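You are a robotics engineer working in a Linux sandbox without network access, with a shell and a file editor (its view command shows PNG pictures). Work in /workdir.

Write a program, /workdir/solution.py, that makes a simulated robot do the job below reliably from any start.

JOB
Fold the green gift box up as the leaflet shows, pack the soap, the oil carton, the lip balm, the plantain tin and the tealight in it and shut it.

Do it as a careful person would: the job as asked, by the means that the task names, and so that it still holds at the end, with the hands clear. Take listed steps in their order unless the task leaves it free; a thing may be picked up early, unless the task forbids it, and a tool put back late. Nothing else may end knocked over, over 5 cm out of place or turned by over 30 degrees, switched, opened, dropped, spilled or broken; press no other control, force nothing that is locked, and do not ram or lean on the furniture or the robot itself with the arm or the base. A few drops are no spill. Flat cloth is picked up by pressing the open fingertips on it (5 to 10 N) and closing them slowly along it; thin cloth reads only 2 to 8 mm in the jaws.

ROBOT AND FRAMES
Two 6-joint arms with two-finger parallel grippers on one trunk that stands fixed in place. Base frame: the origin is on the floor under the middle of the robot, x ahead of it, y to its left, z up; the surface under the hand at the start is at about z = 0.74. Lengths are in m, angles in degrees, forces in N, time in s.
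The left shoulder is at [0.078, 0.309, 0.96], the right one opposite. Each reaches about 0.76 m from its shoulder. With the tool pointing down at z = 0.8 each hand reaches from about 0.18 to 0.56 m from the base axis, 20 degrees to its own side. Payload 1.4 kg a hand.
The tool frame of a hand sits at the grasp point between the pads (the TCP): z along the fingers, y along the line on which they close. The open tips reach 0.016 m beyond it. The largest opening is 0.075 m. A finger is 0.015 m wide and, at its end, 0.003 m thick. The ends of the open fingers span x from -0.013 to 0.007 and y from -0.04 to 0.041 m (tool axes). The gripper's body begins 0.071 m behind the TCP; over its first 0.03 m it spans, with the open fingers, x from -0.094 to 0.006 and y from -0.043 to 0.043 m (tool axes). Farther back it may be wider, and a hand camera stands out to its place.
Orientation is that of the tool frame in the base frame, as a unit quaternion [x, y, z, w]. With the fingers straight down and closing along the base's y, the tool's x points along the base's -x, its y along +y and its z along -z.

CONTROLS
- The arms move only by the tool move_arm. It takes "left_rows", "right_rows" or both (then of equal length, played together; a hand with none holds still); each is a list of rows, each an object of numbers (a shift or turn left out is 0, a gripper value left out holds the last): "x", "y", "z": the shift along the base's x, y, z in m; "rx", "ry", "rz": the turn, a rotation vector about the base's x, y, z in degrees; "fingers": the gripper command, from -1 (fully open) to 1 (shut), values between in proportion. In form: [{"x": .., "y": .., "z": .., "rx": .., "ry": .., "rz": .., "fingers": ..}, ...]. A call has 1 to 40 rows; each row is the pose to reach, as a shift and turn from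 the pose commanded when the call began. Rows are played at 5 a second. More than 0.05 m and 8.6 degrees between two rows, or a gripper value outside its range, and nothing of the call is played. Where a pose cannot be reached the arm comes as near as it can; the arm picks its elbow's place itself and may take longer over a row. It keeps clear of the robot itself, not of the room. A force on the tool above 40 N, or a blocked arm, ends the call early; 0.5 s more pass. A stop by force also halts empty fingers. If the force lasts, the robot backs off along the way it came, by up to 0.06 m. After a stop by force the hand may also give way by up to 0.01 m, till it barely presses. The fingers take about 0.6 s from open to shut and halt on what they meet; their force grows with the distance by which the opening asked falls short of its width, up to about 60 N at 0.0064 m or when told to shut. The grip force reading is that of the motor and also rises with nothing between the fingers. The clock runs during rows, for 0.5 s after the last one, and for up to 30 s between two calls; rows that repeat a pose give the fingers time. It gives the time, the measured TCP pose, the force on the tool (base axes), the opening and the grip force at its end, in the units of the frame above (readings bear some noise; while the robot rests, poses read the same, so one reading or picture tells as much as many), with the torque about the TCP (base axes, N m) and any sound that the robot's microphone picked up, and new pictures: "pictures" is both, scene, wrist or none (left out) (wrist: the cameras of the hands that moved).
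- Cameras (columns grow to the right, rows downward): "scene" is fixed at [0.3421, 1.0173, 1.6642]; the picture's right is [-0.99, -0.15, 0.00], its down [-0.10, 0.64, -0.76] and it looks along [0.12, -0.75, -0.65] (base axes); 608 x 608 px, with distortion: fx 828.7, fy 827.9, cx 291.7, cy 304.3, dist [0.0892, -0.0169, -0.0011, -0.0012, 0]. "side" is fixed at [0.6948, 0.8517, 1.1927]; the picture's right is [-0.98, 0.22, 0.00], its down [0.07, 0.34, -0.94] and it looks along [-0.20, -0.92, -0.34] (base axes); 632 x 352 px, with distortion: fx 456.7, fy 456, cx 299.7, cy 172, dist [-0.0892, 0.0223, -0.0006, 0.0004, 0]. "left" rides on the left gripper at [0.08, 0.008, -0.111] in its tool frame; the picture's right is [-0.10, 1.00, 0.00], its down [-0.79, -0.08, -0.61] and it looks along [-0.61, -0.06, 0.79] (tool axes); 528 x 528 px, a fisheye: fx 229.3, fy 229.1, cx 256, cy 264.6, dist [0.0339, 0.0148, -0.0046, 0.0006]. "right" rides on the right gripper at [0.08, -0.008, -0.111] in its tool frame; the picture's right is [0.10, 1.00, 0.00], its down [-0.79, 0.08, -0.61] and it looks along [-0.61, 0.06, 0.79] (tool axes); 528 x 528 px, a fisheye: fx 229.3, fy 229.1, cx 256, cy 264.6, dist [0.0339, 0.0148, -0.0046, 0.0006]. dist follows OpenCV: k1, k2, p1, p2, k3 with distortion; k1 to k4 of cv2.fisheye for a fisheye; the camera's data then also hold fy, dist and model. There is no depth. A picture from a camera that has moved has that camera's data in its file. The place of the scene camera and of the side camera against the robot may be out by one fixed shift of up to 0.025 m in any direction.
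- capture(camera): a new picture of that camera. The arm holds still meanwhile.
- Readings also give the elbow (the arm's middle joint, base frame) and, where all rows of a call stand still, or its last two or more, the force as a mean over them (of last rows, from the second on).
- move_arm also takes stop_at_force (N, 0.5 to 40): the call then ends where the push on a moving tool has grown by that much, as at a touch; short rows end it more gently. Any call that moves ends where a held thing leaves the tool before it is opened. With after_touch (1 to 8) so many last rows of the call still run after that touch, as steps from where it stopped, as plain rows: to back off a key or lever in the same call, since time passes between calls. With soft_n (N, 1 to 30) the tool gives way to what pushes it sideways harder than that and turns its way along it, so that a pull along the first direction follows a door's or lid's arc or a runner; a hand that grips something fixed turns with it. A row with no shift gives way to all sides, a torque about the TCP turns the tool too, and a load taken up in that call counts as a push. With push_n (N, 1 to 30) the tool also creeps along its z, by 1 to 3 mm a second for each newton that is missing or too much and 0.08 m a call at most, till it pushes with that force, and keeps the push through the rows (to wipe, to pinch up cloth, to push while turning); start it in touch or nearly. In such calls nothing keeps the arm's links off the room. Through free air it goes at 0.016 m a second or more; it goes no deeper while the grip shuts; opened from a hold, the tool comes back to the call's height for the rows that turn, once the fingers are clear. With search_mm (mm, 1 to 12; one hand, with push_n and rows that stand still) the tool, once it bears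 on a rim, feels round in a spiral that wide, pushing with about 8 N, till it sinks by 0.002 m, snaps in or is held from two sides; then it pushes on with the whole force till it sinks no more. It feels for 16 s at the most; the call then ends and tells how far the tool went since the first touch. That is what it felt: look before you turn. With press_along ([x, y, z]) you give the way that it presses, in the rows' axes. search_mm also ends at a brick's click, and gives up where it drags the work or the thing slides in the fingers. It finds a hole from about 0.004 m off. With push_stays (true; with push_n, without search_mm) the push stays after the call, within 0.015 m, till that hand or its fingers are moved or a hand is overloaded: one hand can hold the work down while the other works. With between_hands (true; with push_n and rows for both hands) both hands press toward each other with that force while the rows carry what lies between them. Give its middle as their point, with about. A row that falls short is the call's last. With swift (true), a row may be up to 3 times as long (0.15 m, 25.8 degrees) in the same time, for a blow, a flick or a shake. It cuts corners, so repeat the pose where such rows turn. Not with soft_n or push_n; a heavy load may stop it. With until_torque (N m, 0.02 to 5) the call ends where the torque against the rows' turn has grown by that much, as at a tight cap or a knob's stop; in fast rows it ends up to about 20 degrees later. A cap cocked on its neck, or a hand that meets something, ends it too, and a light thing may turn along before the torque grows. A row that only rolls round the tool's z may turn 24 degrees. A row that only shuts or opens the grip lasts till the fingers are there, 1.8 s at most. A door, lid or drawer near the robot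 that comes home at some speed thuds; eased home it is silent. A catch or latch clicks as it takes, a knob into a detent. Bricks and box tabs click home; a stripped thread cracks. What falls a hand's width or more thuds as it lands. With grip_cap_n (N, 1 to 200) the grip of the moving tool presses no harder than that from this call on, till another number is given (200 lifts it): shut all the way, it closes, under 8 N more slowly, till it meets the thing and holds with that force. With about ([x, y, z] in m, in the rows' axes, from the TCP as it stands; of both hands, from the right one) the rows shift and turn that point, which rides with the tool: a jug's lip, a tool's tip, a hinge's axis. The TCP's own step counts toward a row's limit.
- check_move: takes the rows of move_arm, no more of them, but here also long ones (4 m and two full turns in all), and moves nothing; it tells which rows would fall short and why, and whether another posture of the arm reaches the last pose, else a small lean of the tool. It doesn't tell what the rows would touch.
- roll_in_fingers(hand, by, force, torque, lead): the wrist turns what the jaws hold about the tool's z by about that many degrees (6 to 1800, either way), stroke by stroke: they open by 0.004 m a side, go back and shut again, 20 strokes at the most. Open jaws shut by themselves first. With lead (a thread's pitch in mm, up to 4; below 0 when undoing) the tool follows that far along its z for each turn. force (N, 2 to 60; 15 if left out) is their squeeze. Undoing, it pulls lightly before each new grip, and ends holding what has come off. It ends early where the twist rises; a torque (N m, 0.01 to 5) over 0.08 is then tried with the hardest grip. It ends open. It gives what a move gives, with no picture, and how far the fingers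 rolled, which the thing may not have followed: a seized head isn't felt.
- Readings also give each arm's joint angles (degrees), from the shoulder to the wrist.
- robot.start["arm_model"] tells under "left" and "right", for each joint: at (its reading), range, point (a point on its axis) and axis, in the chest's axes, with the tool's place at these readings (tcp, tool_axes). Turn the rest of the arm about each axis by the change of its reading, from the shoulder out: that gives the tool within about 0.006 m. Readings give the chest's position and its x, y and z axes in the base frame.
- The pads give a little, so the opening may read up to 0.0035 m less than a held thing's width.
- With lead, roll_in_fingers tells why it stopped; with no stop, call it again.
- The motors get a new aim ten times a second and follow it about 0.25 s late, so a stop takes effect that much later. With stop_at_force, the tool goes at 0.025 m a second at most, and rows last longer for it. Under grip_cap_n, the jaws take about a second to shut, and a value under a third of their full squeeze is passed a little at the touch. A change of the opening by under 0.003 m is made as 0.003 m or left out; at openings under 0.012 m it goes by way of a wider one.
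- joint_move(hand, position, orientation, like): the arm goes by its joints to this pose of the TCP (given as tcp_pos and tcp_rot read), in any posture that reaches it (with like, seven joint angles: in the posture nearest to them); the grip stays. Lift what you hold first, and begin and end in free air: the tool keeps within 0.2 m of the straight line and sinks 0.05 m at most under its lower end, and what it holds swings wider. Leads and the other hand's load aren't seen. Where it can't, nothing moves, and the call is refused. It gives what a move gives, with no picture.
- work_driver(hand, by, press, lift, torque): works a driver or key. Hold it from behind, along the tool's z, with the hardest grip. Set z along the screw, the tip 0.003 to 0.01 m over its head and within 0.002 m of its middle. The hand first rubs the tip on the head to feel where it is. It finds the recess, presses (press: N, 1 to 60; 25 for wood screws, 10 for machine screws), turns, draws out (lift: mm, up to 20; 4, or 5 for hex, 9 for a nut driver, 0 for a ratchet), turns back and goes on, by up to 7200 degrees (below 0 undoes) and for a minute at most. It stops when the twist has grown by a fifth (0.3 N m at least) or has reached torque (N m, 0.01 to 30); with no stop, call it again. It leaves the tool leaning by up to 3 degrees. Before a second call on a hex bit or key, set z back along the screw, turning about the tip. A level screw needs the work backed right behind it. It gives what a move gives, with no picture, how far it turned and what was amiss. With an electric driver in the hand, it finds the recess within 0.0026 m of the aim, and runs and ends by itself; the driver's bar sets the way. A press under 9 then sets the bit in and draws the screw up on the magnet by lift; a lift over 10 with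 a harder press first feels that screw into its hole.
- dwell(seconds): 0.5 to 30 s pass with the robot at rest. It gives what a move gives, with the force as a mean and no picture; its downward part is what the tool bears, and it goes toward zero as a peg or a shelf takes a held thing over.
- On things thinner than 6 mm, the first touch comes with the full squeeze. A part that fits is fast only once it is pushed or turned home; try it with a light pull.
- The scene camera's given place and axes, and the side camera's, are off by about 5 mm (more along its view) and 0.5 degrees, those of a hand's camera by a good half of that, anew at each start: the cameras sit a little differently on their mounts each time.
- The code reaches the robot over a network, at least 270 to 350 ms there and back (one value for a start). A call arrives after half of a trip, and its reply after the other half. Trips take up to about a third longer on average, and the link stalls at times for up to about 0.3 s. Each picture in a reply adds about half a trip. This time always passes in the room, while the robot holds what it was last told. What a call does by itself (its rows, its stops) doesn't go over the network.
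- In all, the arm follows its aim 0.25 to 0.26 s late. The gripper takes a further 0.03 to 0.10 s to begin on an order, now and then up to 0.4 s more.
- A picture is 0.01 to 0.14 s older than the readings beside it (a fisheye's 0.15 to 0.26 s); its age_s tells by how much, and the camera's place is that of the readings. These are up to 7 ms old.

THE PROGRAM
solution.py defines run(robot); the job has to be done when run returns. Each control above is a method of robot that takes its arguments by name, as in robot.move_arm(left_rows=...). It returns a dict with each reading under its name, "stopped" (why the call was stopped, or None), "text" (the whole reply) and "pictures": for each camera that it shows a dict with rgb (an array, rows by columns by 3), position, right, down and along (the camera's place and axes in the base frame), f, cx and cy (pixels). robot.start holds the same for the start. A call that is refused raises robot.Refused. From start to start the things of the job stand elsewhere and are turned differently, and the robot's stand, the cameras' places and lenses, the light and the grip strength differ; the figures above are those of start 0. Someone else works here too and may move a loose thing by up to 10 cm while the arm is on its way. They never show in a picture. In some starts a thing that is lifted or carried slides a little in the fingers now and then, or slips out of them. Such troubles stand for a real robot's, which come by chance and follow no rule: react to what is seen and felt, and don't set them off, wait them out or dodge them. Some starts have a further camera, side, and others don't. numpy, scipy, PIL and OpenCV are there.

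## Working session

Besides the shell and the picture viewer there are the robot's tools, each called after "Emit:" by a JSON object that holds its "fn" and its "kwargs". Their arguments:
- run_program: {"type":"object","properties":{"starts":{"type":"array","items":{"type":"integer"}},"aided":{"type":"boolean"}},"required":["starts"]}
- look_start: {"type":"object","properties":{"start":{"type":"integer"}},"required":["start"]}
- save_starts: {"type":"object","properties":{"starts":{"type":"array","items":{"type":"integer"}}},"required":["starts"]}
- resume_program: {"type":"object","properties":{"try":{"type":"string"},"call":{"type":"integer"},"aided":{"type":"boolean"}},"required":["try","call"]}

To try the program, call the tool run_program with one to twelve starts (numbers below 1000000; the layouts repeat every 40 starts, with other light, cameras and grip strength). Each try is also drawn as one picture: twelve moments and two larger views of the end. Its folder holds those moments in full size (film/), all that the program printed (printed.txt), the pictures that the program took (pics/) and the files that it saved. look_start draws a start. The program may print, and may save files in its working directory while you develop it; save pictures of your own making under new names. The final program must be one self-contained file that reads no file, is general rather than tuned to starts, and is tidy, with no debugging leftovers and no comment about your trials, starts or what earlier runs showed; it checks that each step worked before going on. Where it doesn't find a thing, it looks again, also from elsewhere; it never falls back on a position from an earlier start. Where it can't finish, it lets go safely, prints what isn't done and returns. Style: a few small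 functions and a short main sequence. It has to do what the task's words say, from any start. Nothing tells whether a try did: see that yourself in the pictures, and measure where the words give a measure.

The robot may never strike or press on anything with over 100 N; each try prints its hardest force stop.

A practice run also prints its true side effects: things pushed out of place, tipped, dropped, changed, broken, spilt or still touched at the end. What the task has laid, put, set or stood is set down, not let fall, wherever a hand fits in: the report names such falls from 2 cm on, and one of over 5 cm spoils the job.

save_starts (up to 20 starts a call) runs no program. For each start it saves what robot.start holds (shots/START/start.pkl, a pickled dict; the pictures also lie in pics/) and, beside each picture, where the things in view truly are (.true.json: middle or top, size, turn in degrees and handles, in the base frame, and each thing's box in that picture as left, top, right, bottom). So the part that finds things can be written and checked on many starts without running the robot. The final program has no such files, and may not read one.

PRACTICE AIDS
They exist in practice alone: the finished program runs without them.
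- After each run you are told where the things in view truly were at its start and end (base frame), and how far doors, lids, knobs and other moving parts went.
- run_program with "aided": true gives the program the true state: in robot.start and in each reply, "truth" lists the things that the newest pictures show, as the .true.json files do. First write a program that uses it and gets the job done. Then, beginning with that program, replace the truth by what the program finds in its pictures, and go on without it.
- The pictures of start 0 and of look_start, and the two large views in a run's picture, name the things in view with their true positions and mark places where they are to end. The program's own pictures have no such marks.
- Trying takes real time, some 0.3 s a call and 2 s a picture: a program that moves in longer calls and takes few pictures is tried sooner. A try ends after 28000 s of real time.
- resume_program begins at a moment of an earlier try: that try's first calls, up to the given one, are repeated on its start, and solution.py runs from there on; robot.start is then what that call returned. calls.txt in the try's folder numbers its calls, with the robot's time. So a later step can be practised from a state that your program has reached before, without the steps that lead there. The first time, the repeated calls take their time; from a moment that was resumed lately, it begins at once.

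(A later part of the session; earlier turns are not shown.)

```bash
cd /workdir; ls; wc -l src/*.py; cat src/1_base.py src/3_arms.py
```

```text
__pycache__
box.py
brief.py
build.py
cam.py
coll.py
dev.py
finger.py
fit0.py
kin.py
last.sh
lg.py
lib.py
main.py
mock.py
mont.py
old
ops.py
ops_anchor.py
pics
plan.py
replay.py
runs
shots
solution.py
src
start0
steps.py
v
work.py
  243 src/1_base.py
  249 src/2_vision.py
  236 src/3_arms.py
  127 src/4_plan.py
  307 src/5_fold.py
  145 src/6_pack.py
   66 src/7_main.py
 1373 total
"""Folds the green gift box, packs five things in it and shuts it.

Lengths are in mm, angles in degrees, forces in N. The box's frame has its origin under the middle
of its floor, u along the front wall and v toward it. A panel's angle is 0 where it lies flat.
"""
import math
import re
from collections import namedtuple
from functools import lru_cache
from itertools import product

import cv2
import numpy as np
from scipy.ndimage import map_coordinates
from scipy.spatial.transform import Rotation

TABLE = 740.0


class Failed(Exception):
    """A step could not be done."""


class Blocked(Failed):
    """A move ended early."""


# ---------------------------------------------------------------- geometry

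def sin(a):
    return math.sin(math.radians(a))


def cos(a):
    return math.cos(math.radians(a))


def atan(y, x):
    return math.degrees(math.atan2(y, x))


def rx(a):
    c, s = cos(a), sin(a)
    return np.array([[1, 0, 0], [0, c, -s], [0, s, c]])


def ry(a):
    c, s = cos(a), sin(a)
    return np.array([[c, 0, s], [0, 1, 0], [-s, 0, c]])


def rz(a):
    c, s = cos(a), sin(a)
    return np.array([[c, -s, 0], [s, c, 0], [0, 0, 1]])


def pose(position, turn=np.eye(3)):
    T = np.eye(4)
    T[:3, :3], T[:3, 3] = turn, position
    return T


def nudge(six):
    """The pose of a shift and a rotation vector."""
    return pose(six[:3], Rotation.from_rotvec(six[3:], degrees=True).as_matrix())


def between(A, B):
    """The shift and the rotation vector that lead from pose A to pose B."""
    turn = Rotation.from_matrix(B[:3, :3] @ A[:3, :3].T)
    return np.r_[B[:3, 3] - A[:3, 3], turn.as_rotvec(degrees=True)]


def line(A, B, step, turn, least=1):
    """Evenly spaced poses after A up to B."""
    d = between(A, B)
    n = int(max(np.linalg.norm(d[:3]) / step, np.linalg.norm(d[3:]) / turn, least - 1)) + 1
    parts = [nudge(d * k / n) for k in range(1, n + 1)]
    return [pose(A[:3, 3] + P[:3, 3], P[:3, :3] @ A[:3, :3]) for P in parts]


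def carry(T, points):
    return np.asarray(points) @ T[:3, :3].T + T[:3, 3]


def on_table(x, y, yaw):
    return pose([x, y, TABLE], rz(yaw))


# ---------------------------------------------------------------- the arms' geometry

LEFT, RIGHT = -1, 1
NAME = {LEFT: "left", RIGHT: "right"}
DOWN = np.diag([-1.0, 1, -1])
LOWEST = np.array([-148, -88, 2, -88, 2, -118.0])
HIGHEST = np.array([173, 118, 175, 88, 178, 118.0])
WRIST_TO_TCP = np.array([44, 0, 166.3])
TIP = np.array([-2, 0, 16.0])


def shoulder(hand):
    return np.array([60, -300 * hand, 960.0])


def links(hand, q):
    """The frames of an arm's links; the last is the tool's."""
    base = rz(hand * q[0])
    upper = pose(shoulder(hand) + base @ [20, 0, 0], base @ ry(q[1]))
    lower = upper @ pose([0, 0, 264], ry(q[2] - 90))
    pitch = lower @ pose([245, 0, 60], ry(q[3] - 90))
    wrist = pitch @ pose([0, 0, -74], rx(hand * (90 - q[4])))
    tool = wrist @ pose([0, 0, 0], rz(-hand * q[5]) @ DOWN) @ pose(WRIST_TO_TCP)
    return pose(shoulder(hand), base), upper, lower, pitch, wrist, tool


def tool_at(hand, q):
    return links(hand, q)[-1]


def joints_for(hand, T):
    """The joint angles for a tool pose, and how far they are from the arm's limits."""
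    w = carry(T, -WRIST_TO_TCP) - shoulder(hand)
    heading = atan(w[1], w[0])
    M = rz(-heading) @ T[:3, :3] @ DOWN
    pitch, swing = atan(M[0, 2], M[2, 2]), atan(-M[1, 2], np.hypot(M[0, 2], M[2, 2]))
    r, z = np.hypot(w[0], w[1]) - 20 + 74 * sin(pitch), w[2] + 74 * cos(pitch)
    a, b, span = 264, np.hypot(245, 60), np.hypot(r, z)
    fold = math.degrees(math.acos(max(-1, min((span ** 2 - a * a - b * b) / (2 * a * b), 1))))
    lift, elbow = atan(r, z) - atan(b * sin(fold), a + b * cos(fold)), fold + atan(60, 245)
    q = np.array([hand * heading, lift, elbow, pitch + 180 - lift - elbow, 90 - hand * swing,
                  -hand * atan(M[1, 0], M[1, 1])])
    return q, min((q - LOWEST).min(), (HIGHEST - q).min(), a + b - span)


def base_shift(hand, error):
    """The shift of an arm that goes with errors in its joints, as it reads true amid its work space."""
    middle = pose([390, -260 * hand, 820], DOWN)
    return pose((middle - tool_at(hand, joints_for(hand, middle)[0] + error))[:3, 3])


def torques(hand, q, load):
    """The joint torques that put a force and a moment on the tool."""
    F = links(hand, q)
    axes = hand * F[0][:3, 2], F[1][:3, 1], F[2][:3, 1], F[3][:3, 1], -hand * F[4][:3, 0], -hand * F[4][:3, 2]
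    levers = F[5][:3, 3] - np.array([F[k][:3, 3] for k in (0, 1, 2, 3, 4, 4)])
    return np.c_[np.cross(axes, levers), axes] @ load


# ---------------------------------------------------------------- the blank

CARD = 2.8
Panel = namedtuple("Panel", "parent hinge out outline")


def lay_out():
    """The flat blank: each panel's parent, a point on its crease, its way from there, its outline."""
    def across(parent, v, out, half):
        return Panel(parent, (0, v), out, np.array(half + [(-a, b) for a, b in half[::-1]]))

    panels = {
        "floor": across(None, 0, 90, [(101.5, 66.5), (101.5, -66.5)]),
        "front": across("floor", 66.5, 90, [(100.3, 115.5), (100.3, 66.5)]),
        "top": across("front", 115.5, 90, [(97.5, 122.4), (97.5, 115.5)]),
        "inner": across("top", 122.4, 90, [(37, 169.5), (38, 172.5), (71, 172.5), (72, 169.5),
                                           (94.6, 169.5), (97.5, 122.4)]),
        "back": across("floor", -66.5, -90, [(100.3, -66.5), (100.3, -115.7)]),
        "lid": across("back", -115.7, -90, [(97, -115.7), (97, -238.6)]),
        "flap": across("lid", -238.6, -90, [(90.5, -238.6), (79.8, -276)]),
    }
    for g, end in ((-1, "near"), (1, "far")):
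        for name, parent, hinge, out, outline in (
            ("side", "floor", (101.5, 0), 90 - 90 * g,
             [(101.5, 63.2), (149.1, 63.2), (149.1, -63.2), (101.5, -63.2)]),
            ("front ear", end + " side", (101.5, 63.2), 90,
             [(103, 123.3), (137.7, 123.3), (147.3, 103), (147.4, 63.2), (103, 63.2)]),
            ("back ear", end + " side", (101.5, -63.2), -90,
             [(103, -63.2), (147.4, -63.2), (147.3, -97), (138, -117.1), (103, -117.1)]),
            ("wing", "lid", (97, -190), 90 - 90 * g,
             [(97, -119.8), (110.6, -125.8), (120.8, -136.4), (130.4, -151.7), (136.9, -167),
              (136.9, -213), (97, -229)]),
        ):
            panels[f"{end} {name}"] = Panel(parent, (g * hinge[0], hinge[1]), out,
                                            np.array(outline)[::g] * [g, 1])
    return panels


PANELS = lay_out()
INDEX = {name: k for k, name in enumerate(PANELS)}


@lru_cache(1000)
def bend(name, angle):
    panel = PANELS[name]
    turn, hinge = rz(panel.out) @ ry(-angle) @ rz(-panel.out), np.array([*panel.hinge, CARD / 2])
    return pose(hinge - turn @ hinge, turn)


def panel_poses(angles):
    """Where the panels are in the box's frame, as moves from their places in the flat blank."""
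    poses = [np.eye(4)]
    for name, panel in list(PANELS.items())[1:]:
        poses.append(poses[INDEX[panel.parent]] @ bend(name, angles.get(name, 0)))
    return np.array(poses)


def with_children(names):
    found = set(names)
    for name, panel in PANELS.items():
        if panel.parent in found:
            found.add(name)
    return sorted(INDEX[name] for name in found)


def sides_of(outline):
    """The start, the run and the outward normal of each side of a clockwise outline."""
    runs = np.roll(outline, -1, 0) - outline
    return zip(outline, runs, runs[:, ::-1] * [-1, 1] / np.linalg.norm(runs, axis=1)[:, None])


def edge_points(step=4):
    rows = [(*(start + run * (i + 0.5) / n), 0, *normal, 0, k)
            for k, panel in enumerate(PANELS.values()) for start, run, normal in sides_of(panel.outline)
            for n in [int(np.linalg.norm(run) / step)] if n > 1 for i in range(n)]
    rows = np.array(rows)
    return rows[:, :3], rows[:, 3:6], rows[:, 6].astype(int)


def bounds(outline):
    """The planes round a panel as rows (normal, distance); its two faces come first."""
    hull = cv2.convexHull(np.float32(outline), clockwise=True)[:, 0]
    rim = [(*normal, 0, normal @ start) for start, _, normal in sides_of(hull)]
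    return np.array([(0, 0, 1, CARD), (0, 0, -1, 0), *rim])


EDGE, EDGE_NORMAL, EDGE_PANEL = edge_points()
BOUNDS = [bounds(panel.outline) for panel in PANELS.values()]


def place(poses, panels, points):
    """Points of the flat blank, each carried by the pose of its panel."""
    return np.einsum("nij,nj->ni", poses[panels, :3, :3], points) + poses[panels, :3, 3]


# ---------------------------------------------------------------- moving

OPEN = 75.0
FRICTION = np.array([0.45, 1.3, 0.9, 0.65, 0.55, 0.7])  # how far each joint trails its aim
STIFFNESS = np.radians([80, 80, 80, 30, 10, 10]) * 1000  # N mm a degree

# A true pose of the tool, the opening to ask for, and the force and moment to put on the work.
Way = namedtuple("Way", "pose width load", defaults=[np.zeros(6)])


def push(lever, force):
    return np.r_[force, np.cross(lever, force)]


def lifted(way, height):
    return way._replace(pose=pose([0, 0, height]) @ way.pose)


class Arm:
    """One arm, moved so as to make up for its soft joints and its false readings."""

    def __init__(self, cell, hand):
        self.cell, self.hand, self.name = cell, hand, NAME[hand]
        self.sent = self.reading()
        self.way = Way(self.sent, OPEN)
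        self.error, self.shift, self.lead, self.adrift = np.zeros(6), np.eye(4), np.zeros(6), False
        picture = Picture(cell.reply["pictures"][self.name])
        self.mount = camera_mount(picture, np.linalg.inv(self.sent) @ picture.pose, self.width())

    def reading(self):
        position, turn = (self.cell.reply[f"{self.name}_tcp_{what}"] for what in ("pos", "rot"))
        return pose(1000 * np.array(position), Rotation.from_quat(turn).as_matrix())

    def width(self):
        return 1000 * self.cell.reply[self.name + "_width"]

    def joints(self):
        return joints_for(self.hand, self.reading())[0]

    def where(self):
        return self.shift @ tool_at(self.hand, self.joints() + self.error)

    def joints_at(self, T):
        """What the joints read when the tool is truly at T."""
        return joints_for(self.hand, np.linalg.inv(self.shift) @ T)[0] - self.error

    def miss(self, T):
        """What the fingertips lack to be where pose T has them."""
        return carry(T, TIP) - carry(self.where(), TIP)

    def move(self, *ways, step=30, turn=6, wait=0, cap=200):
        rows, before = [], self.joints_at(self.way.pose)
        for way in ways:
            last = self.way
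            least = 1 + max(np.linalg.norm((way.load - last.load)[:3]) / 4, abs(way.width - last.width) / 30)
            poses = line(last.pose, way.pose, step, turn, least)
            for k, T in enumerate(poses, 1):
                share, q = k / len(poses), self.joints_at(T)
                self.lead, before = np.clip(self.lead + 6 * (q - before), -FRICTION, FRICTION), q
                give = torques(self.hand, q, last.load + share * (way.load - last.load)) / STIFFNESS
                aim = np.clip(q + give + self.lead, LOWEST + 4, HIGHEST - 4)
                rows.append((tool_at(self.hand, aim), last.width + share * (way.width - last.width)))
            self.way = way
        self.play(rows + rows[-1:] * wait, cap)

    def settle(self, times=1, cap=200):
        """Corrects what is left between the pose and its aim."""
        for _ in range(times):
            if np.linalg.norm(self.miss(self.way.pose)) > 1.2:
                q = self.joints()
                short = self.joints_at(self.way.pose) - q
                ahead = joints_for(self.hand, self.sent)[0] - q
                further = short + np.sign(short) * np.maximum(0.9 * FRICTION, ahead * np.sign(short))
                ahead = np.where(abs(short) > 0.08, further, ahead)
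                self.lead = np.clip(ahead - short, -FRICTION, FRICTION)
                self.play([(tool_at(self.hand, q + ahead), self.way.width)] * 2, cap)

    def guide(self, *ways, cap):
        """Goes through the ways one by one, adding what the fingertips lag behind."""
        extra = np.zeros(3)
        for way in ways:
            self.move(way._replace(pose=pose(extra) @ way.pose), step=10, wait=1, cap=cap)
            extra += 0.5 * self.miss(way.pose)
            extra *= min(1, 20 / np.linalg.norm(extra))

    def play(self, aims, cap=200):
        """Sends aims as rows. A stop because card slid out of the fingers does not end them."""
        while aims:
            starts = [self.sent] + [T for T, _ in aims]
            aims = [(T, width) for start, (end, width) in zip(starts, aims) for T in line(start, end, 48, 8.3)]
            rows = [dict(zip(("x", "y", "z", "rx", "ry", "rz"),
                             (between(self.sent, T) / [1000, 1000, 1000, 1, 1, 1]).tolist()),
                         fingers=float(np.clip(1 - 2 * width / OPEN, -1, 1))) for T, width in aims[:40]]
            reply = self.cell.call("move_arm", **{self.name + "_rows": rows}, grip_cap_n=cap, pictures="none")
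            self.sent, done = aims[len(rows) - 1][0], len(rows)
            if reply["stopped"] or "out of reach" in reply["text"]:
                row = re.search(r"row (\d+)", reply["stopped"] or "")
                self.after_stop()
                if "held thing" not in (reply["stopped"] or ""):
                    self.way, self.lead = Way(self.where(), self.width()), np.zeros(6)
                    raise Blocked(reply["stopped"] or "out of reach")
                done = max(0, min(int(row.group(1)) if row else done, done) - 2)
                aims[done:done + 1] = [(T, aims[done][1]) for T in line(self.sent, aims[done][0], 48, 8, 4)]
            aims = aims[done:]

    def after_stop(self):
        """A stop leaves both arms aiming where they stand, so one that was pressing presses anew."""
        other = self.cell.arms[-self.hand]
        pressing = other.sent
        for arm in (self, other):
            arm.sent, arm.adrift = arm.reading(), True
        if other.way.load.any():
            other.play([(T, other.way.width) for T in line(other.sent, pressing, 15, 4)])

    def realign(self):
        """In free air after a stop, tells the robot the aim outright."""
        if self.adrift:
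            try:
                self.cell.call("joint_move", hand=self.name, position=(self.sent[:3, 3] / 1000).tolist(),
                               orientation=Rotation.from_matrix(self.sent[:3, :3]).as_quat().tolist())
                self.adrift = False
            except self.cell.robot.Refused:
                pass

    def travel(self, way, cap=200):
        """Goes up, over everything on the table, and down to a way."""
        def over(T):
            low = carry(T, hand_points(max(way.width, self.way.width)))[:, 2].min()
            return pose([0, 0, max(0, clear - low)]) @ T

        clear = max(self.cell.edges()[:, 2].max(), TABLE + 50) + 25
        first, last = (joints_for(self.hand, over(T))[0] for T in (self.way.pose, way.pose))
        path = [over(tool_at(self.hand, q)) for q in np.linspace(first, last, int(abs(last - first).max() / 5) + 2)]
        self.move(Way(path[0], self.way.width), *[Way(T, way.width) for T in path[1:]], way, step=45, turn=8, cap=cap)

    def park(self):
        home = Way(pose([280, -450 * self.hand, 960], rz(-30 * self.hand) @ DOWN), OPEN)
        if np.linalg.norm(between(self.way.pose, home.pose)) > 1:
            self.travel(home)
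        self.realign()

    def rise(self):
        """Takes the weight off and leaves upward."""
        free = Way(self.way.pose, self.way.width)
        self.move(*[lifted(free, z) for z in (0, 5, 12, 25, 60)])


# ---------------------------------------------------------------- the robot and what it knows

ANY_ANGLE = range(-2, 132, 2)
JOINT_ERROR = [0.7, 0.8, 1.3, 2.3, 2.3, 2.5]


class Cell:
    """The robot with its beliefs: the box's place and angles, the scene camera's and the joints' errors."""

    def __init__(self, robot):
        self.robot, self.reply, self.heard = robot, robot.start, ""
        self.arms = {hand: Arm(self, hand) for hand in NAME}
        self.angles = dict.fromkeys(list(PANELS)[1:], 0.0)
        self.spot = np.array([420.0, 0, 0])
        self.errors = np.zeros(18)
        self.errors_cov = np.diag(np.r_[[12] * 3, [0.4] * 3, JOINT_ERROR, JOINT_ERROR] ** 2)
        self.things, self.table_edge = [], 0

    def call(self, control, **arguments):
        reply = getattr(self.robot, control)(**arguments)
        self.reply = {**self.reply, **reply}
        self.heard += " ".join(re.findall(r"heard.*", reply["text"]))
        return reply

    def capture(self, camera):
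        return Picture(self.call("capture", camera=camera)["pictures"][camera])

    def box(self):
        return on_table(*self.spot)

    def edges(self, without=()):
        """Points on the panels' edges, in the base frame."""
        pick = ~np.isin(EDGE_PANEL, with_children(without))
        return place(self.box() @ panel_poses(self.angles), EDGE_PANEL[pick], EDGE[pick])

    def park(self):
        for arm in sorted(self.arms.values(), key=lambda arm: arm.way.load.any()):
            if arm.way.load.any():
                arm.rise()
            arm.park()

    def look(self, arm=None, *loose):
        """Finds the box anew with the scene camera and with an arm's own.

        Each of loose names panels that may have turned, with the angles to try for them.
        Returns the pictures, each with its camera's true pose.
        """
        if arm:
            arm.realign()
            self.call("dwell", seconds=0.5)
        pictures = [self.capture("scene")] + ([self.capture(arm.name)] if arm else [])
        joints = arm.joints() if arm else None
        own = slice(12, 18) if arm and arm.hand == RIGHT else slice(6, 12)

        def cameras(x):
            found = [pictures[0].pose @ nudge(x[:6])]
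            if arm:
                found.append(base_shift(arm.hand, x[own]) @ tool_at(arm.hand, joints + x[own] + x[18:24]) @ arm.mount)
            return found

        def views(x):
            return np.linalg.inv(cameras(x)) @ on_table(*x[24:27])

        def fit(start, free, panels, reaches):
            angles = np.array(list(self.angles.values()))
            lying = panel_poses(self.angles)[1:, 2, 2] > cos(2)
            cov = np.diag(np.r_[np.zeros(18), [0.6] * 6, 15, 15, 5, np.where(lying, 0.3, 2.5)] ** 2)
            cov[:18, :18] = self.errors_cov
            return fit_edges(pictures, lambda x: views(x)[:, None] @ panel_poses(dict(zip(self.angles, x[27:]))),
                             np.r_[self.errors, np.zeros(6), start[24:27], angles], cov,
                             np.r_[start[:27], angles], free, panels, reaches)

        moving = with_children([name for group in loose for name in group])
        still = [k for k in INDEX.values() if k not in moving]
        greenest = best_place(pictures[0], pictures[0].pose @ nudge(self.errors[:6]), self.angles, still, self.spot)
        x = max((fit(np.r_[self.errors, np.zeros(6), spot], np.r_[:6, 24:27], still, np.c_[[12, 12, 8, 5, 3, 2]])
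                 for spot in (self.spot, greenest)), key=lambda result: result[2])[0]
        x = fit(x, np.r_[:6, own, 18:27], still, [(2, reach) for reach in (25, 18, 12, 7, 4, 3)])[0]
        for group in loose:
            choices = [dict(zip(group, angles)) for angles in product(*group.values())]
            self.angles.update(best_angles(pictures, views(x), self.angles, choices))
        x, cov, self.support = fit(x, np.r_[:6, own, 18:len(x)], list(INDEX.values()), ((3, 5), (2, 3), (2, 2)))
        self.errors, self.errors_cov, self.spot = x[:18], cov[:18, :18], x[24:27]
        self.angles = dict(zip(self.angles, x[27:]))
        if arm:
            arm.error, arm.shift = x[own] + x[18:24], base_shift(arm.hand, x[own])
        return list(zip(pictures, cameras(x)))
```

```bash
cd /workdir; cat src/4_plan.py src/5_fold.py
```

```text
# ---------------------------------------------------------------- choosing postures

# The arm as balls: link, middle, radius.
BALLS = [(1, (0, 0, 130), 45), (2, (30, 0, 40), 50), (2, (110, 0, 60), 40), (2, (180, 0, 60), 40),
         (3, (0, 0, 0), 65), (3, (0, 0, -37), 65), (4, (0, 0, 0), 65), (5, (-44, 0, -110), 35),
         (5, (-70, 25, -70), 25), (5, (-70, -25, -70), 25), (5, (-15, 25, -70), 25), (5, (-15, -25, -70), 25),
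         (5, (30, 0, -120), 15), (5, (80, 0, -115), 25)]
FINGER_BALLS = (-3, 8, 6), (-12, -18, 12), (-12, -45, 16), (-60, -45, 16)
TRUNK = 145
INNER, OUTER = -1, 1

# A way to do a step: the hand, the poses it passes, a penalty, and the values that define it.
Option = namedtuple("Option", "hand ways cost style")


def hand_points(width):
    """The corners of the fingers' bases, of the gripper and its camera, and last the two fingertips."""
    return np.array([(x, g * (width / 2 + 26), -55) for g in (1, -1) for x in (6, -88)]
                    + [(x, y, -71) for x in (-94, 6) for y in (-43, 43)]
                    + [(100, 0, -100), (0, width / 2, 16), (0, -width / 2, 16)])


def gap(A, B):
    return (np.linalg.norm(A[:, None, :3] - B[:, :3], axis=2) - A[:, 3:] - B[:, 3]).min()


def room(hand, ways):
    """The least margin of the ways to the joints' ends, the table and the trunk, and the balls they sweep."""
    margin, swept = np.inf, []
    for way in ways:
        q, reserve = joints_for(hand, way.pose)
        if reserve < 0:
            return reserve, None
        frames = links(hand, q)
        fingers = [(5, (x, g * (way.width / 2 + r), z), r) for g in (1, -1) for x, z, r in FINGER_BALLS]
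        balls = np.array([(*carry(frames[k], p), r) for k, p, r in BALLS + fingers])
        high = balls[4:][balls[4:, 2] > TABLE + 90]
        margin = min(margin, 2 * reserve, (high[:, 0] - high[:, 3]).min(initial=np.inf) - TRUNK,
                     carry(way.pose, hand_points(way.width)[:-2])[:, 2].min() - TABLE - 5)
        swept.append(balls)
    return margin, np.vstack(swept)


def obstacles(cell, without=()):
    """The raised panels' edges and the things on the table, as balls."""
    edges = cell.edges([name for name in without if name in PANELS])[::2]
    balls = [(*p, -13) for p in edges[edges[:, 2] > TABLE + 8]]
    balls += [(*p, -4) for thing in cell.things if thing.name not in without for p in thing.rim()]
    return np.array(balls + [(0, 0, 0, 0)])


def ranked(options, in_the_way=None):
    """The options that can be done, best first, each with its score and the balls it sweeps."""
    found = []
    for option in options:
        margin, balls = room(option.hand, option.ways)
        if margin > 0 and in_the_way is not None:
            margin = min(margin, gap(balls, in_the_way))
        if margin > 0:
            found.append((min(margin, 28) - option.cost, option, balls))
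    return sorted(found, key=lambda entry: -entry[0])


def pointing(point, R, force=0):
    """The way with the shut fingertips on a point, pressing down."""
    return Way(pose(point - R @ TIP, R), 0, push(R @ TIP, [0, 0, -force]))


def holds(cell, hand, spots):
    """Options for pinning the blank down with the shut fingers."""
    for spot, tilt, turn, roll in product(spots, (0, 15, 30, 42), (-35, 0, 35), (-60, 0, 60)):
        point = carry(cell.box(), [*spot, CARD])
        x, y, _ = point - shoulder(hand)
        R = rz(atan(y, x) + turn) @ ry(-tilt) @ rz(roll) @ DOWN
        cost = 0.05 * abs(tilt - 15) + 0.02 * (abs(roll) + abs(turn)) + 0.2 * max(0, 300 - np.hypot(x, y))
        if point[0] > cell.table_edge + 20:
            yield Option(hand, [pointing(point, R)], cost, (spot, R))


def best_pair(cell, options, spots):
    """The best option for the work together with a hold for the other hand, and their score."""
    best, in_the_way, found = (-np.inf, None, None), obstacles(cell), {}
    for score, work, balls in ranked(options):
        if score <= best[0]:
            break
        if work.hand not in found:
            found[work.hand] = ranked(holds(cell, -work.hand, spots), in_the_way)
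        for hold_score, hold, hold_balls in found[work.hand]:
            if min(score - hold.cost, hold_score - work.cost) > best[0]:
                apart = gap(balls, hold_balls) - 22
                total = min(score - hold.cost, hold_score - work.cost, apart - work.cost - hold.cost)
                if apart > 0 and total > best[0]:
                    best = total, work, hold
    return best


def in_plane(box, spot, out, flip, sway):
    """Ways of a hand that closes in the upright plane through a spot, with x along the heading out.

    Each puts one fingertip at (x, z) with the tool leaning inward; inner and outer are the
    forces (outward, downward) that the two fingertips put on the work.
    """
    plane = box @ pose([*spot, 0], rz(out))

    def at(x, z, lean, width, tip=INNER, inner=(0, 0), outer=(0, 0), ask=None):
        R = plane[:3, :3] @ ry(-lean) @ rx(sway) @ rz(90 * flip) @ DOWN
        levers = {g: R @ (TIP - [0, flip * g * width / 2, 0]) for g in (INNER, 0, OUTER)}
        load = sum(push(levers[g], plane[:3, :3] @ [f[0], 0, -f[1]]) for g, f in ((INNER, inner), (OUTER, outer)))
        return Way(pose(carry(plane, [x, 0, z]) - levers[tip], R), width if ask is None else ask, load)

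    return at


def on_panel(box, name, point, along, flip):
    """Ways with the fingertips on both faces of a panel at a point, pointing along a heading in it."""
    def at(angles, width, back=0):
        R = rz(along) @ np.array([[0, 0, 1], [-flip, 0, 0], [0, -flip, 0]])
        grasp = pose([*point, CARD / 2] - R @ (TIP + [0, 0, back]), R)
        return Way(box @ panel_poses(angles)[INDEX[name]] @ grasp, width)

    return at


def stances(sways=range(-40, 41, 10)):
    return [(hand, flip, sway) for hand, flip, sway in product(NAME, (1, -1), sways) if sway * flip > -25]


# ---------------------------------------------------------------- folding

# How far a panel reaches from its crease, how far from the crease's middle it may be worked, the tool's leans.
SIZES = {"side": (47.6, 40, (45, 36)), "wing": (40, 8, (45, 36)), "flap": (37.4, 60, (45, 36)),
         "top": (54, 20, (55, 46)), "front": (50.4, 20, (55, 46))}


def approach(arm, way, *loose):
    """Goes to a way above the work and looks from there."""
    arm.travel(way)
    arm.cell.look(arm, *loose)


def attempts(what, count, done):
    """Counts tries at a step until it is done."""
    for k in range(count):
        if done():
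            return
        yield k
    if not done():
        raise Failed(what)


def pin(cell, hold, force):
    """Sets the shut fingers on the blank and presses it down."""
    arm, (spot, R) = cell.arms[hold.hand], hold.style
    approach(arm, pointing(carry(cell.box(), [*spot, 80]), R))
    arm.move(*[pointing(carry(cell.box(), [*spot, CARD + z]), R, press) for z, press in
               ((30, 0), (20, 0), (12, 0), (7, 0), (3, 0), (0, 0), (0, 2), (0, 5), (0, 9), (0, force))])


def fold_of(cell, name):
    return cell.angles[name] + (cell.angles["inner"] if name == "top" else 0)


def is_flat(cell, name):
    return name != "front" and fold_of(cell, name) < 9


def strokes(cell, name):
    """The stances for the next stroke at a panel, best first."""
    panel, (length, span, leans), options = PANELS[name], SIZES[name.split()[-1]], []
    for (hand, flip, sway), aside, lean in product(stances(), np.linspace(-span, span, 5 if span > 30 else 3), leans):
        spot = panel.hinge + rz(panel.out)[:2, 1] * aside
        at = in_plane(cell.box(), spot, panel.out, flip, sway)
        if is_flat(cell, name):
            ways = [at(-6, CARD, min(lean, 45), OPEN), *[at(length + 6, z, -9, length + 6, OUTER) for z in (0, 20)]]
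        else:
            inset = 6 if name == "front" else 0.7 * length
            ways = [at(-inset, CARD, lean, OPEN), at(-inset, CARD, lean, 15), at(-inset, CARD, 0, OPEN)]
        if carry(ways[0].pose, TIP)[0] > cell.table_edge:
            options.append(Option(hand, ways + [at(-25, 65, 0, OPEN)],
                                  0.2 * abs(sway) + 0.06 * abs(aside) + 0.9 * (leans[0] - lean),
                                  ((tuple(spot), panel.out, flip, sway), lean)))
    return ranked(options, obstacles(cell, [name]))


def prise(arm, at, length, lean):
    """Starts a flat panel: one fingertip pins the blank, the other nips the panel's edge and tips it up."""
    width, edge = length + 6, length - 3
    level, anchor = -atan(CARD, width), edge - width
    arm.move(*[at(length + 6, z, -9, width, OUTER) for z in (20, 8)], step=12)
    arm.settle()
    arm.move(*[at(length + 6, z, -9, width, OUTER, outer=(0, press)) for z, press in ((4, 0), (0, 0), (0, 3))],
             *[at(x, 0, -9, width, OUTER, outer=(-2, 3)) for x in (length + 3, length, edge)],
             *[at(edge, 0, a, width, OUTER, outer=(0, 3)) for a in (-6, level)],
             at(edge, 0, level, width, OUTER, (0, 9.5), (0, 13)))
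    arm.way = arm.way._replace(width=0)
    arm.move(at(anchor, CARD, level, width, INNER, (0, 9.5), (0, 13), ask=0), wait=1, cap=8)
    arm.move(at(anchor, CARD, level, width, inner=(0, 17), ask=0),
             *[at(anchor, CARD, a, width - 2, inner=(0, 17), ask=0) for a in np.linspace(level, lean, 8)[1:]],
             turn=8, wait=1, cap=8)
    arm.way = arm.way._replace(width=arm.width())
    return anchor, lean


def set_anchor(arm, at, anchor, width, height):
    arm.move(at(anchor, height + 15, 0, width), at(anchor, 11, 0, width), step=12)
    arm.settle()
    arm.move(at(anchor, 7, 0, width), *[at(anchor, CARD, 0, width, inner=(0, press)) for press in (0, 2, 19)])


def squash(arm, at, length, angle, lean, most):
    """Bends a started panel to most: one fingertip pins the blank, the other finger rolls the panel over."""
    height, inset = length * sin(angle), min(69 - length * cos(angle), 0.9 * length)
    set_anchor(arm, at, -inset, min(OPEN, inset + length * cos(angle) + 12), height)
    path = []
    for a in np.linspace(0, lean, 8):
        ahead = min(np.degrees(np.arcsin(min((height + inset * sin(a)) / length, 1))), most - a)
        path.append((a, inset * cos(a) + length * cos(ahead) - 3))
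        if a + ahead >= most:
            break
    else:
        while -length * cos(most) > inset + (length * sin(most) - CARD / 2) * sin(a) / cos(a) - 1:
            most -= 1
        path += [(a, width) for width in np.linspace(path[-1][1], (inset * sin(most) + CARD / 2) / sin(most - a), 7)[1:]]
    arm.move(*[at(-inset, CARD, a, width, inner=(0, 19)) for a, width in path], turn=8, wait=2, cap=10)
    return -inset, a


def tip_front(arm, at, length, angle, lean):
    """Starts the front wall by the raised panel at its end."""
    inset = np.clip(OPEN - length - 54 * cos(angle) - 4, 4, 9)
    set_anchor(arm, at, -inset, OPEN, 54)
    arm.move(*[at(-inset, CARD, 0, width, inner=(0, 19)) for width in np.linspace(OPEN, inset + length, 5)], cap=10)
    arm.way = arm.way._replace(width=0)
    arm.move(*[at(-inset, CARD, a, inset * cos(a) + length, inner=(0, 19), ask=0)
               for a in (0, 0, 0, *np.linspace(0, lean, 10))], turn=8, wait=2, cap=10)
    arm.way = arm.way._replace(width=arm.width())
    return -inset, lean


def stroke(arm, name, at, lean, most):
    """Bends a panel further, lets go and looks how it stays."""
    cell, length = arm.cell, SIZES[name.split()[-1]][0]
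    try:
        if name == "front":
            anchor, lean = tip_front(arm, at, length, fold_of(cell, "top") + fold_of(cell, name), lean)
        elif is_flat(cell, name):
            anchor, lean = prise(arm, at, length, min(lean, 45))
        else:
            anchor, lean = squash(arm, at, length, fold_of(cell, name), lean, most)
        arm.move(at(anchor, CARD, lean, OPEN, inner=(0, 12)), at(anchor, CARD, lean - 8, OPEN, inner=(0, 4)),
                 at(anchor, 8, 0.45 * lean, OPEN), at(anchor, 20, 0.2 * lean, OPEN), turn=8)
    except Blocked:
        arm.move(arm.way._replace(width=OPEN))
    arm.move(at(-5 if name == "front" else -25, length + 20, 0, OPEN), turn=8)
    cell.look(arm, {name: ANY_ANGLE})


def crease(cell, name, rest, most=165):
    """Creases a panel with one hand until it stays at rest or more; a stance that fails thrice is changed."""
    used = []
    for _ in attempts(f"the {name} is not creased", 16, lambda: fold_of(cell, name) >= rest):
        found = strokes(cell, name)
        if not found:
            raise Failed(f"the {name} is out of reach")
        keys = [(is_flat(cell, name), option.hand, *option.style) for _, option, _ in found]
        key = keys[np.argmax([score - 5 * (used.count(key) // 3) for (score, _, _), key in zip(found, keys)])]
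        _, hand, stance, lean = key
        if not used or used[-1][1:3] != key[1:3]:
            cell.arms[-hand].park()
            approach(cell.arms[hand], in_plane(cell.box(), *stance)(-25, 70, 0, OPEN))
        stroke(cell.arms[hand], name, in_plane(cell.box(), *stance), lean,
               min(165, most + 8 * sum(not was_flat for was_flat, *_ in used)))
        used.append(key)


def slide_way(cell, spot, style, height, width):
    side, flip, sway = style
    at = in_plane(on_table(*spot), PANELS[side].hinge, PANELS[side].out, flip, sway)
    return at(15 * cos(cell.angles[side]), height, 0, width, 0)


def slide(cell, goal):
    """Takes the box by a raised side and slides it to a goal, unless it is there."""
    for _ in range(3):
        if (abs(cell.spot - goal) < [10, 15, 4]).all():
            return
        found = ranked(Option(hand, [slide_way(cell, spot, style, z, 30) for z in (25, 80) for spot in (cell.spot, goal)],
                              0.3 * abs(sway), style)
                       for side in ("near side", "far side") if cell.angles[side] > 60
                       for hand, flip, sway in stances(range(-20, 21, 10)) for style in [(side, flip, sway)])
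        if not found:
            raise Failed("the box is out of reach")
        arm, style = cell.arms[found[0][1].hand], found[0][1].style
        cell.arms[-arm.hand].park()
        approach(arm, slide_way(cell, cell.spot, style, 75, 40))
        arm.move(*[slide_way(cell, cell.spot, style, 22, width) for width in (40, 12, 0)], step=12, wait=1, cap=45)
        arm.move(slide_way(cell, goal, style, 24, 0), step=8, turn=3, wait=1, cap=45)
        arm.settle(cap=45)
        arm.move(*[slide_way(cell, goal, style, z, width) for z, width in ((23, 15), (23, 30), (75, 40))], step=12)
        cell.spot = np.array(goal, float)
        cell.look(arm)


def ear_ways(cell, name, flip, skew, start):
    """The ways to pinch an ear from above, to swing it well past square, and to let it go."""
    side = PANELS[name].parent
    u, v = np.sign(PANELS[name].hinge) * (abs(np.array(PANELS[name].hinge)) + [28, 36])
    grasp = on_panel(cell.box(), name, (u, v), PANELS[side].out + 180 + skew, flip)

    def at(angle, width=0, back=0):
        return grasp({name: angle, side: 84}, width, back)

    offset = (grasp(cell.angles, 0).pose - at(start).pose)[:3, 3]
    down = [Way(pose(share * offset) @ at(start, 0, back).pose, width)
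            for share, width, back in ((1, 55, 45), (1, 55, 0), (0.6, 25, 0), (0, 12, 0), (0, 0, 0))]
    return down, [at(a) for a in np.linspace(start, 150, 12)[1:]], [at(120), at(100, 4), at(90, 20), at(90, 20, 45)]


def ear_pair(cell, name):
    options = []
    for hand, flip, skew, turned in product(NAME, (1, -1), range(-20, 21, 10), (0, 10, 20, 30)):
        style = flip, skew, cell.angles[name] + turned
        down, swing, up = ear_ways(cell, name, *style)
        options.append(Option(hand, [*down[:2], *swing[1::3], up[-1]], 0.2 * abs(skew) + 0.3 * turned, style))
    return best_pair(cell, options, list(product((-50, 0, 50), (-140, -180) if "front" in name else (105, 140))))


def turn_ear(cell, name):
    """Turns an ear in while the other hand pins the blank."""
    for _ in attempts(f"the {name} is not turned in", 4, lambda: cell.angles[name] >= 68):
        cell.park()
        _, work, hold = ear_pair(cell, name)
        if not work:
            raise Failed(f"the {name} is out of reach")
        arm = cell.arms[work.hand]
        pin(cell, hold, 14)
        approach(arm, ear_ways(cell, name, *work.style)[0][0])
        down, swing, up = ear_ways(cell, name, *work.style)
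        arm.move(*down[1:], step=12, wait=1, cap=15)
        arm.move(*swing, turn=8, wait=8, cap=15)
        arm.move(*up, step=12, turn=8)
        cell.look(arm, {name: ANY_ANGLE})
    cell.park()


def roll_ways(cell, u, flip, sway):
    """Ways that push the front wall up from outside, and ways that roll the inner wall over it."""
    at = in_plane(cell.box(), (u, 0), 90, flip, sway)

    def raising(angle, force=0, along=30, out=0, up=0, width=74):
        v = 66.5 + along * cos(angle) + CARD / 2 * sin(angle) + out
        z = CARD / 2 * (1 - cos(angle)) + along * sin(angle) + up
        return at(v, z, -40, width, OUTER, outer=(-force * sin(angle), -0.5 * force * cos(angle)))

    def rolling(angle, inward=0, down=0, squeeze=0):
        top = np.interp(angle, [0, 105, 165, 180], [0, 98, 98, 92])
        v = 66.5 - 6.9 * sin(top) - 25 * sin(angle) + CARD / 2 * cos(angle) - 67.9
        z = 50.4 + 6.9 * cos(top) + 25 * cos(angle) + CARD / 2 * sin(angle) - 25
        return at(67.9, 25, -atan(z, -v), np.hypot(v, z) - squeeze, OUTER, outer=(-inward, down))

    return at, raising, rolling


def roll_pair(cell):
    options = []
    for (hand, flip, sway), u in product(stances(range(-20, 21, 10)), (-20, 0, 20)):
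        at, raising, rolling = roll_ways(cell, u, flip, sway)
        ways = [raising(25, out=15), raising(90), rolling(95), at(68, 14, 0, 34, OUTER)]
        options.append(Option(hand, ways, 0.4 * abs(sway) + 0.1 * abs(u), (u, flip, sway)))
    return best_pair(cell, options, list(product((-50, 0, 50), (-40, -55))))


def lock_front(cell):
    """Rolls the front wall over the ears and squeezes it till its tabs click into the floor."""
    cell.heard = ""
    for _ in attempts("the front wall is not locked", 4, lambda: "click" in cell.heard):
        cell.park()
        _, work, hold = roll_pair(cell)
        if not work:
            raise Failed("the front wall is out of reach")
        arm, start = cell.arms[work.hand], cell.angles["front"]
        pin(cell, hold, 18)
        approach(arm, roll_ways(cell, *work.style)[1](start, out=40, up=40))
        at, raising, rolling = roll_ways(cell, *work.style)
        arm.move(raising(start, along=40, out=25), step=10)
        arm.settle()
        arm.guide(raising(start, out=6), raising(start + 12, 2), raising(55, 4), raising(67, 5), raising(78, 7),
                  raising(86, 8, 27), raising(90, 9, 25), raising(90, 9, 25, width=60),
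                  rolling(90, 7, 2), rolling(97, 4, 5), rolling(106, 2, 6), rolling(118, 2, 6, 1),
                  rolling(130, 3, 6, 1), rolling(142, 4, 5, 1), rolling(152, 4, 4, 1), cap=30)
        arm.move(at(70, 14, 0, 34, OUTER), step=10, wait=1, cap=30)
        arm.settle(2)
        arm.move(at(68, 14, 0, 24, OUTER, ask=0), wait=4, cap=45)
        arm.move(*[at(68, 14, -a, width, OUTER, outer=(0, 3), ask=0) for a, width in ((5, 22), (10, 19), (5, 12), (0, 10))],
                 turn=3, wait=3, cap=45)
        arm.move(at(78, 14, 0, 30, OUTER), wait=2)
        arm.move(at(78, 85, 0, 30, OUTER), step=15)
        cell.angles.update(front=90, top=85, inner=95)
        cell.look(arm, {"front": range(20, 100, 5), "inner": range(0, 101, 10)})
    cell.park()


def lead_ways(cell, flip, sway):
    """The ways to pinch the flap, to raise the lid and the back wall by it, and to let it go."""
    grasp = on_panel(cell.box(), "flap", (0, -263), 90 + sway, flip)

    def at(back, width=0, away=0):
        return grasp({**cell.angles, "back": back, "lid": back / 8}, width, away)

    return ([at(0, 30, 45), at(0, 30), at(0, 12), at(0)], [at(a) for a in range(8, 58, 8)],
            [at(45), at(35), at(26), at(26, 25), at(26, 25, 45)])


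def raise_back(cell):
    """Raises the back wall, with the lid on it, while the other hand pins the floor."""
    for _ in attempts("the back wall is not up", 3, lambda: cell.angles["back"] + cell.angles["lid"] >= 22):
        cell.park()
        options = [Option(hand, [down[0], down[1], *swing[2::2]], 0.3 * abs(sway), (flip, sway))
                   for hand, flip, sway in stances(range(-20, 21, 10))
                   for down, swing, _ in [lead_ways(cell, flip, sway)]]
        _, work, hold = best_pair(cell, options, list(product((-40, 0, 40), (-10, 10))))
        if not work:
            raise Failed("the flap is out of reach")
        arm = cell.arms[work.hand]
        pin(cell, hold, 18)
        approach(arm, lead_ways(cell, *work.style)[0][0])
        down, swing, up = lead_ways(cell, *work.style)
        arm.move(*down[1:], step=12, wait=1, cap=15)
        arm.move(*swing, step=15, wait=6, cap=15)
        arm.move(*up, step=15)
        cell.look(arm, {"back": range(0, 61, 4), "lid": range(-8, 41, 4)}, {"flap": ANY_ANGLE})
    cell.park()
```

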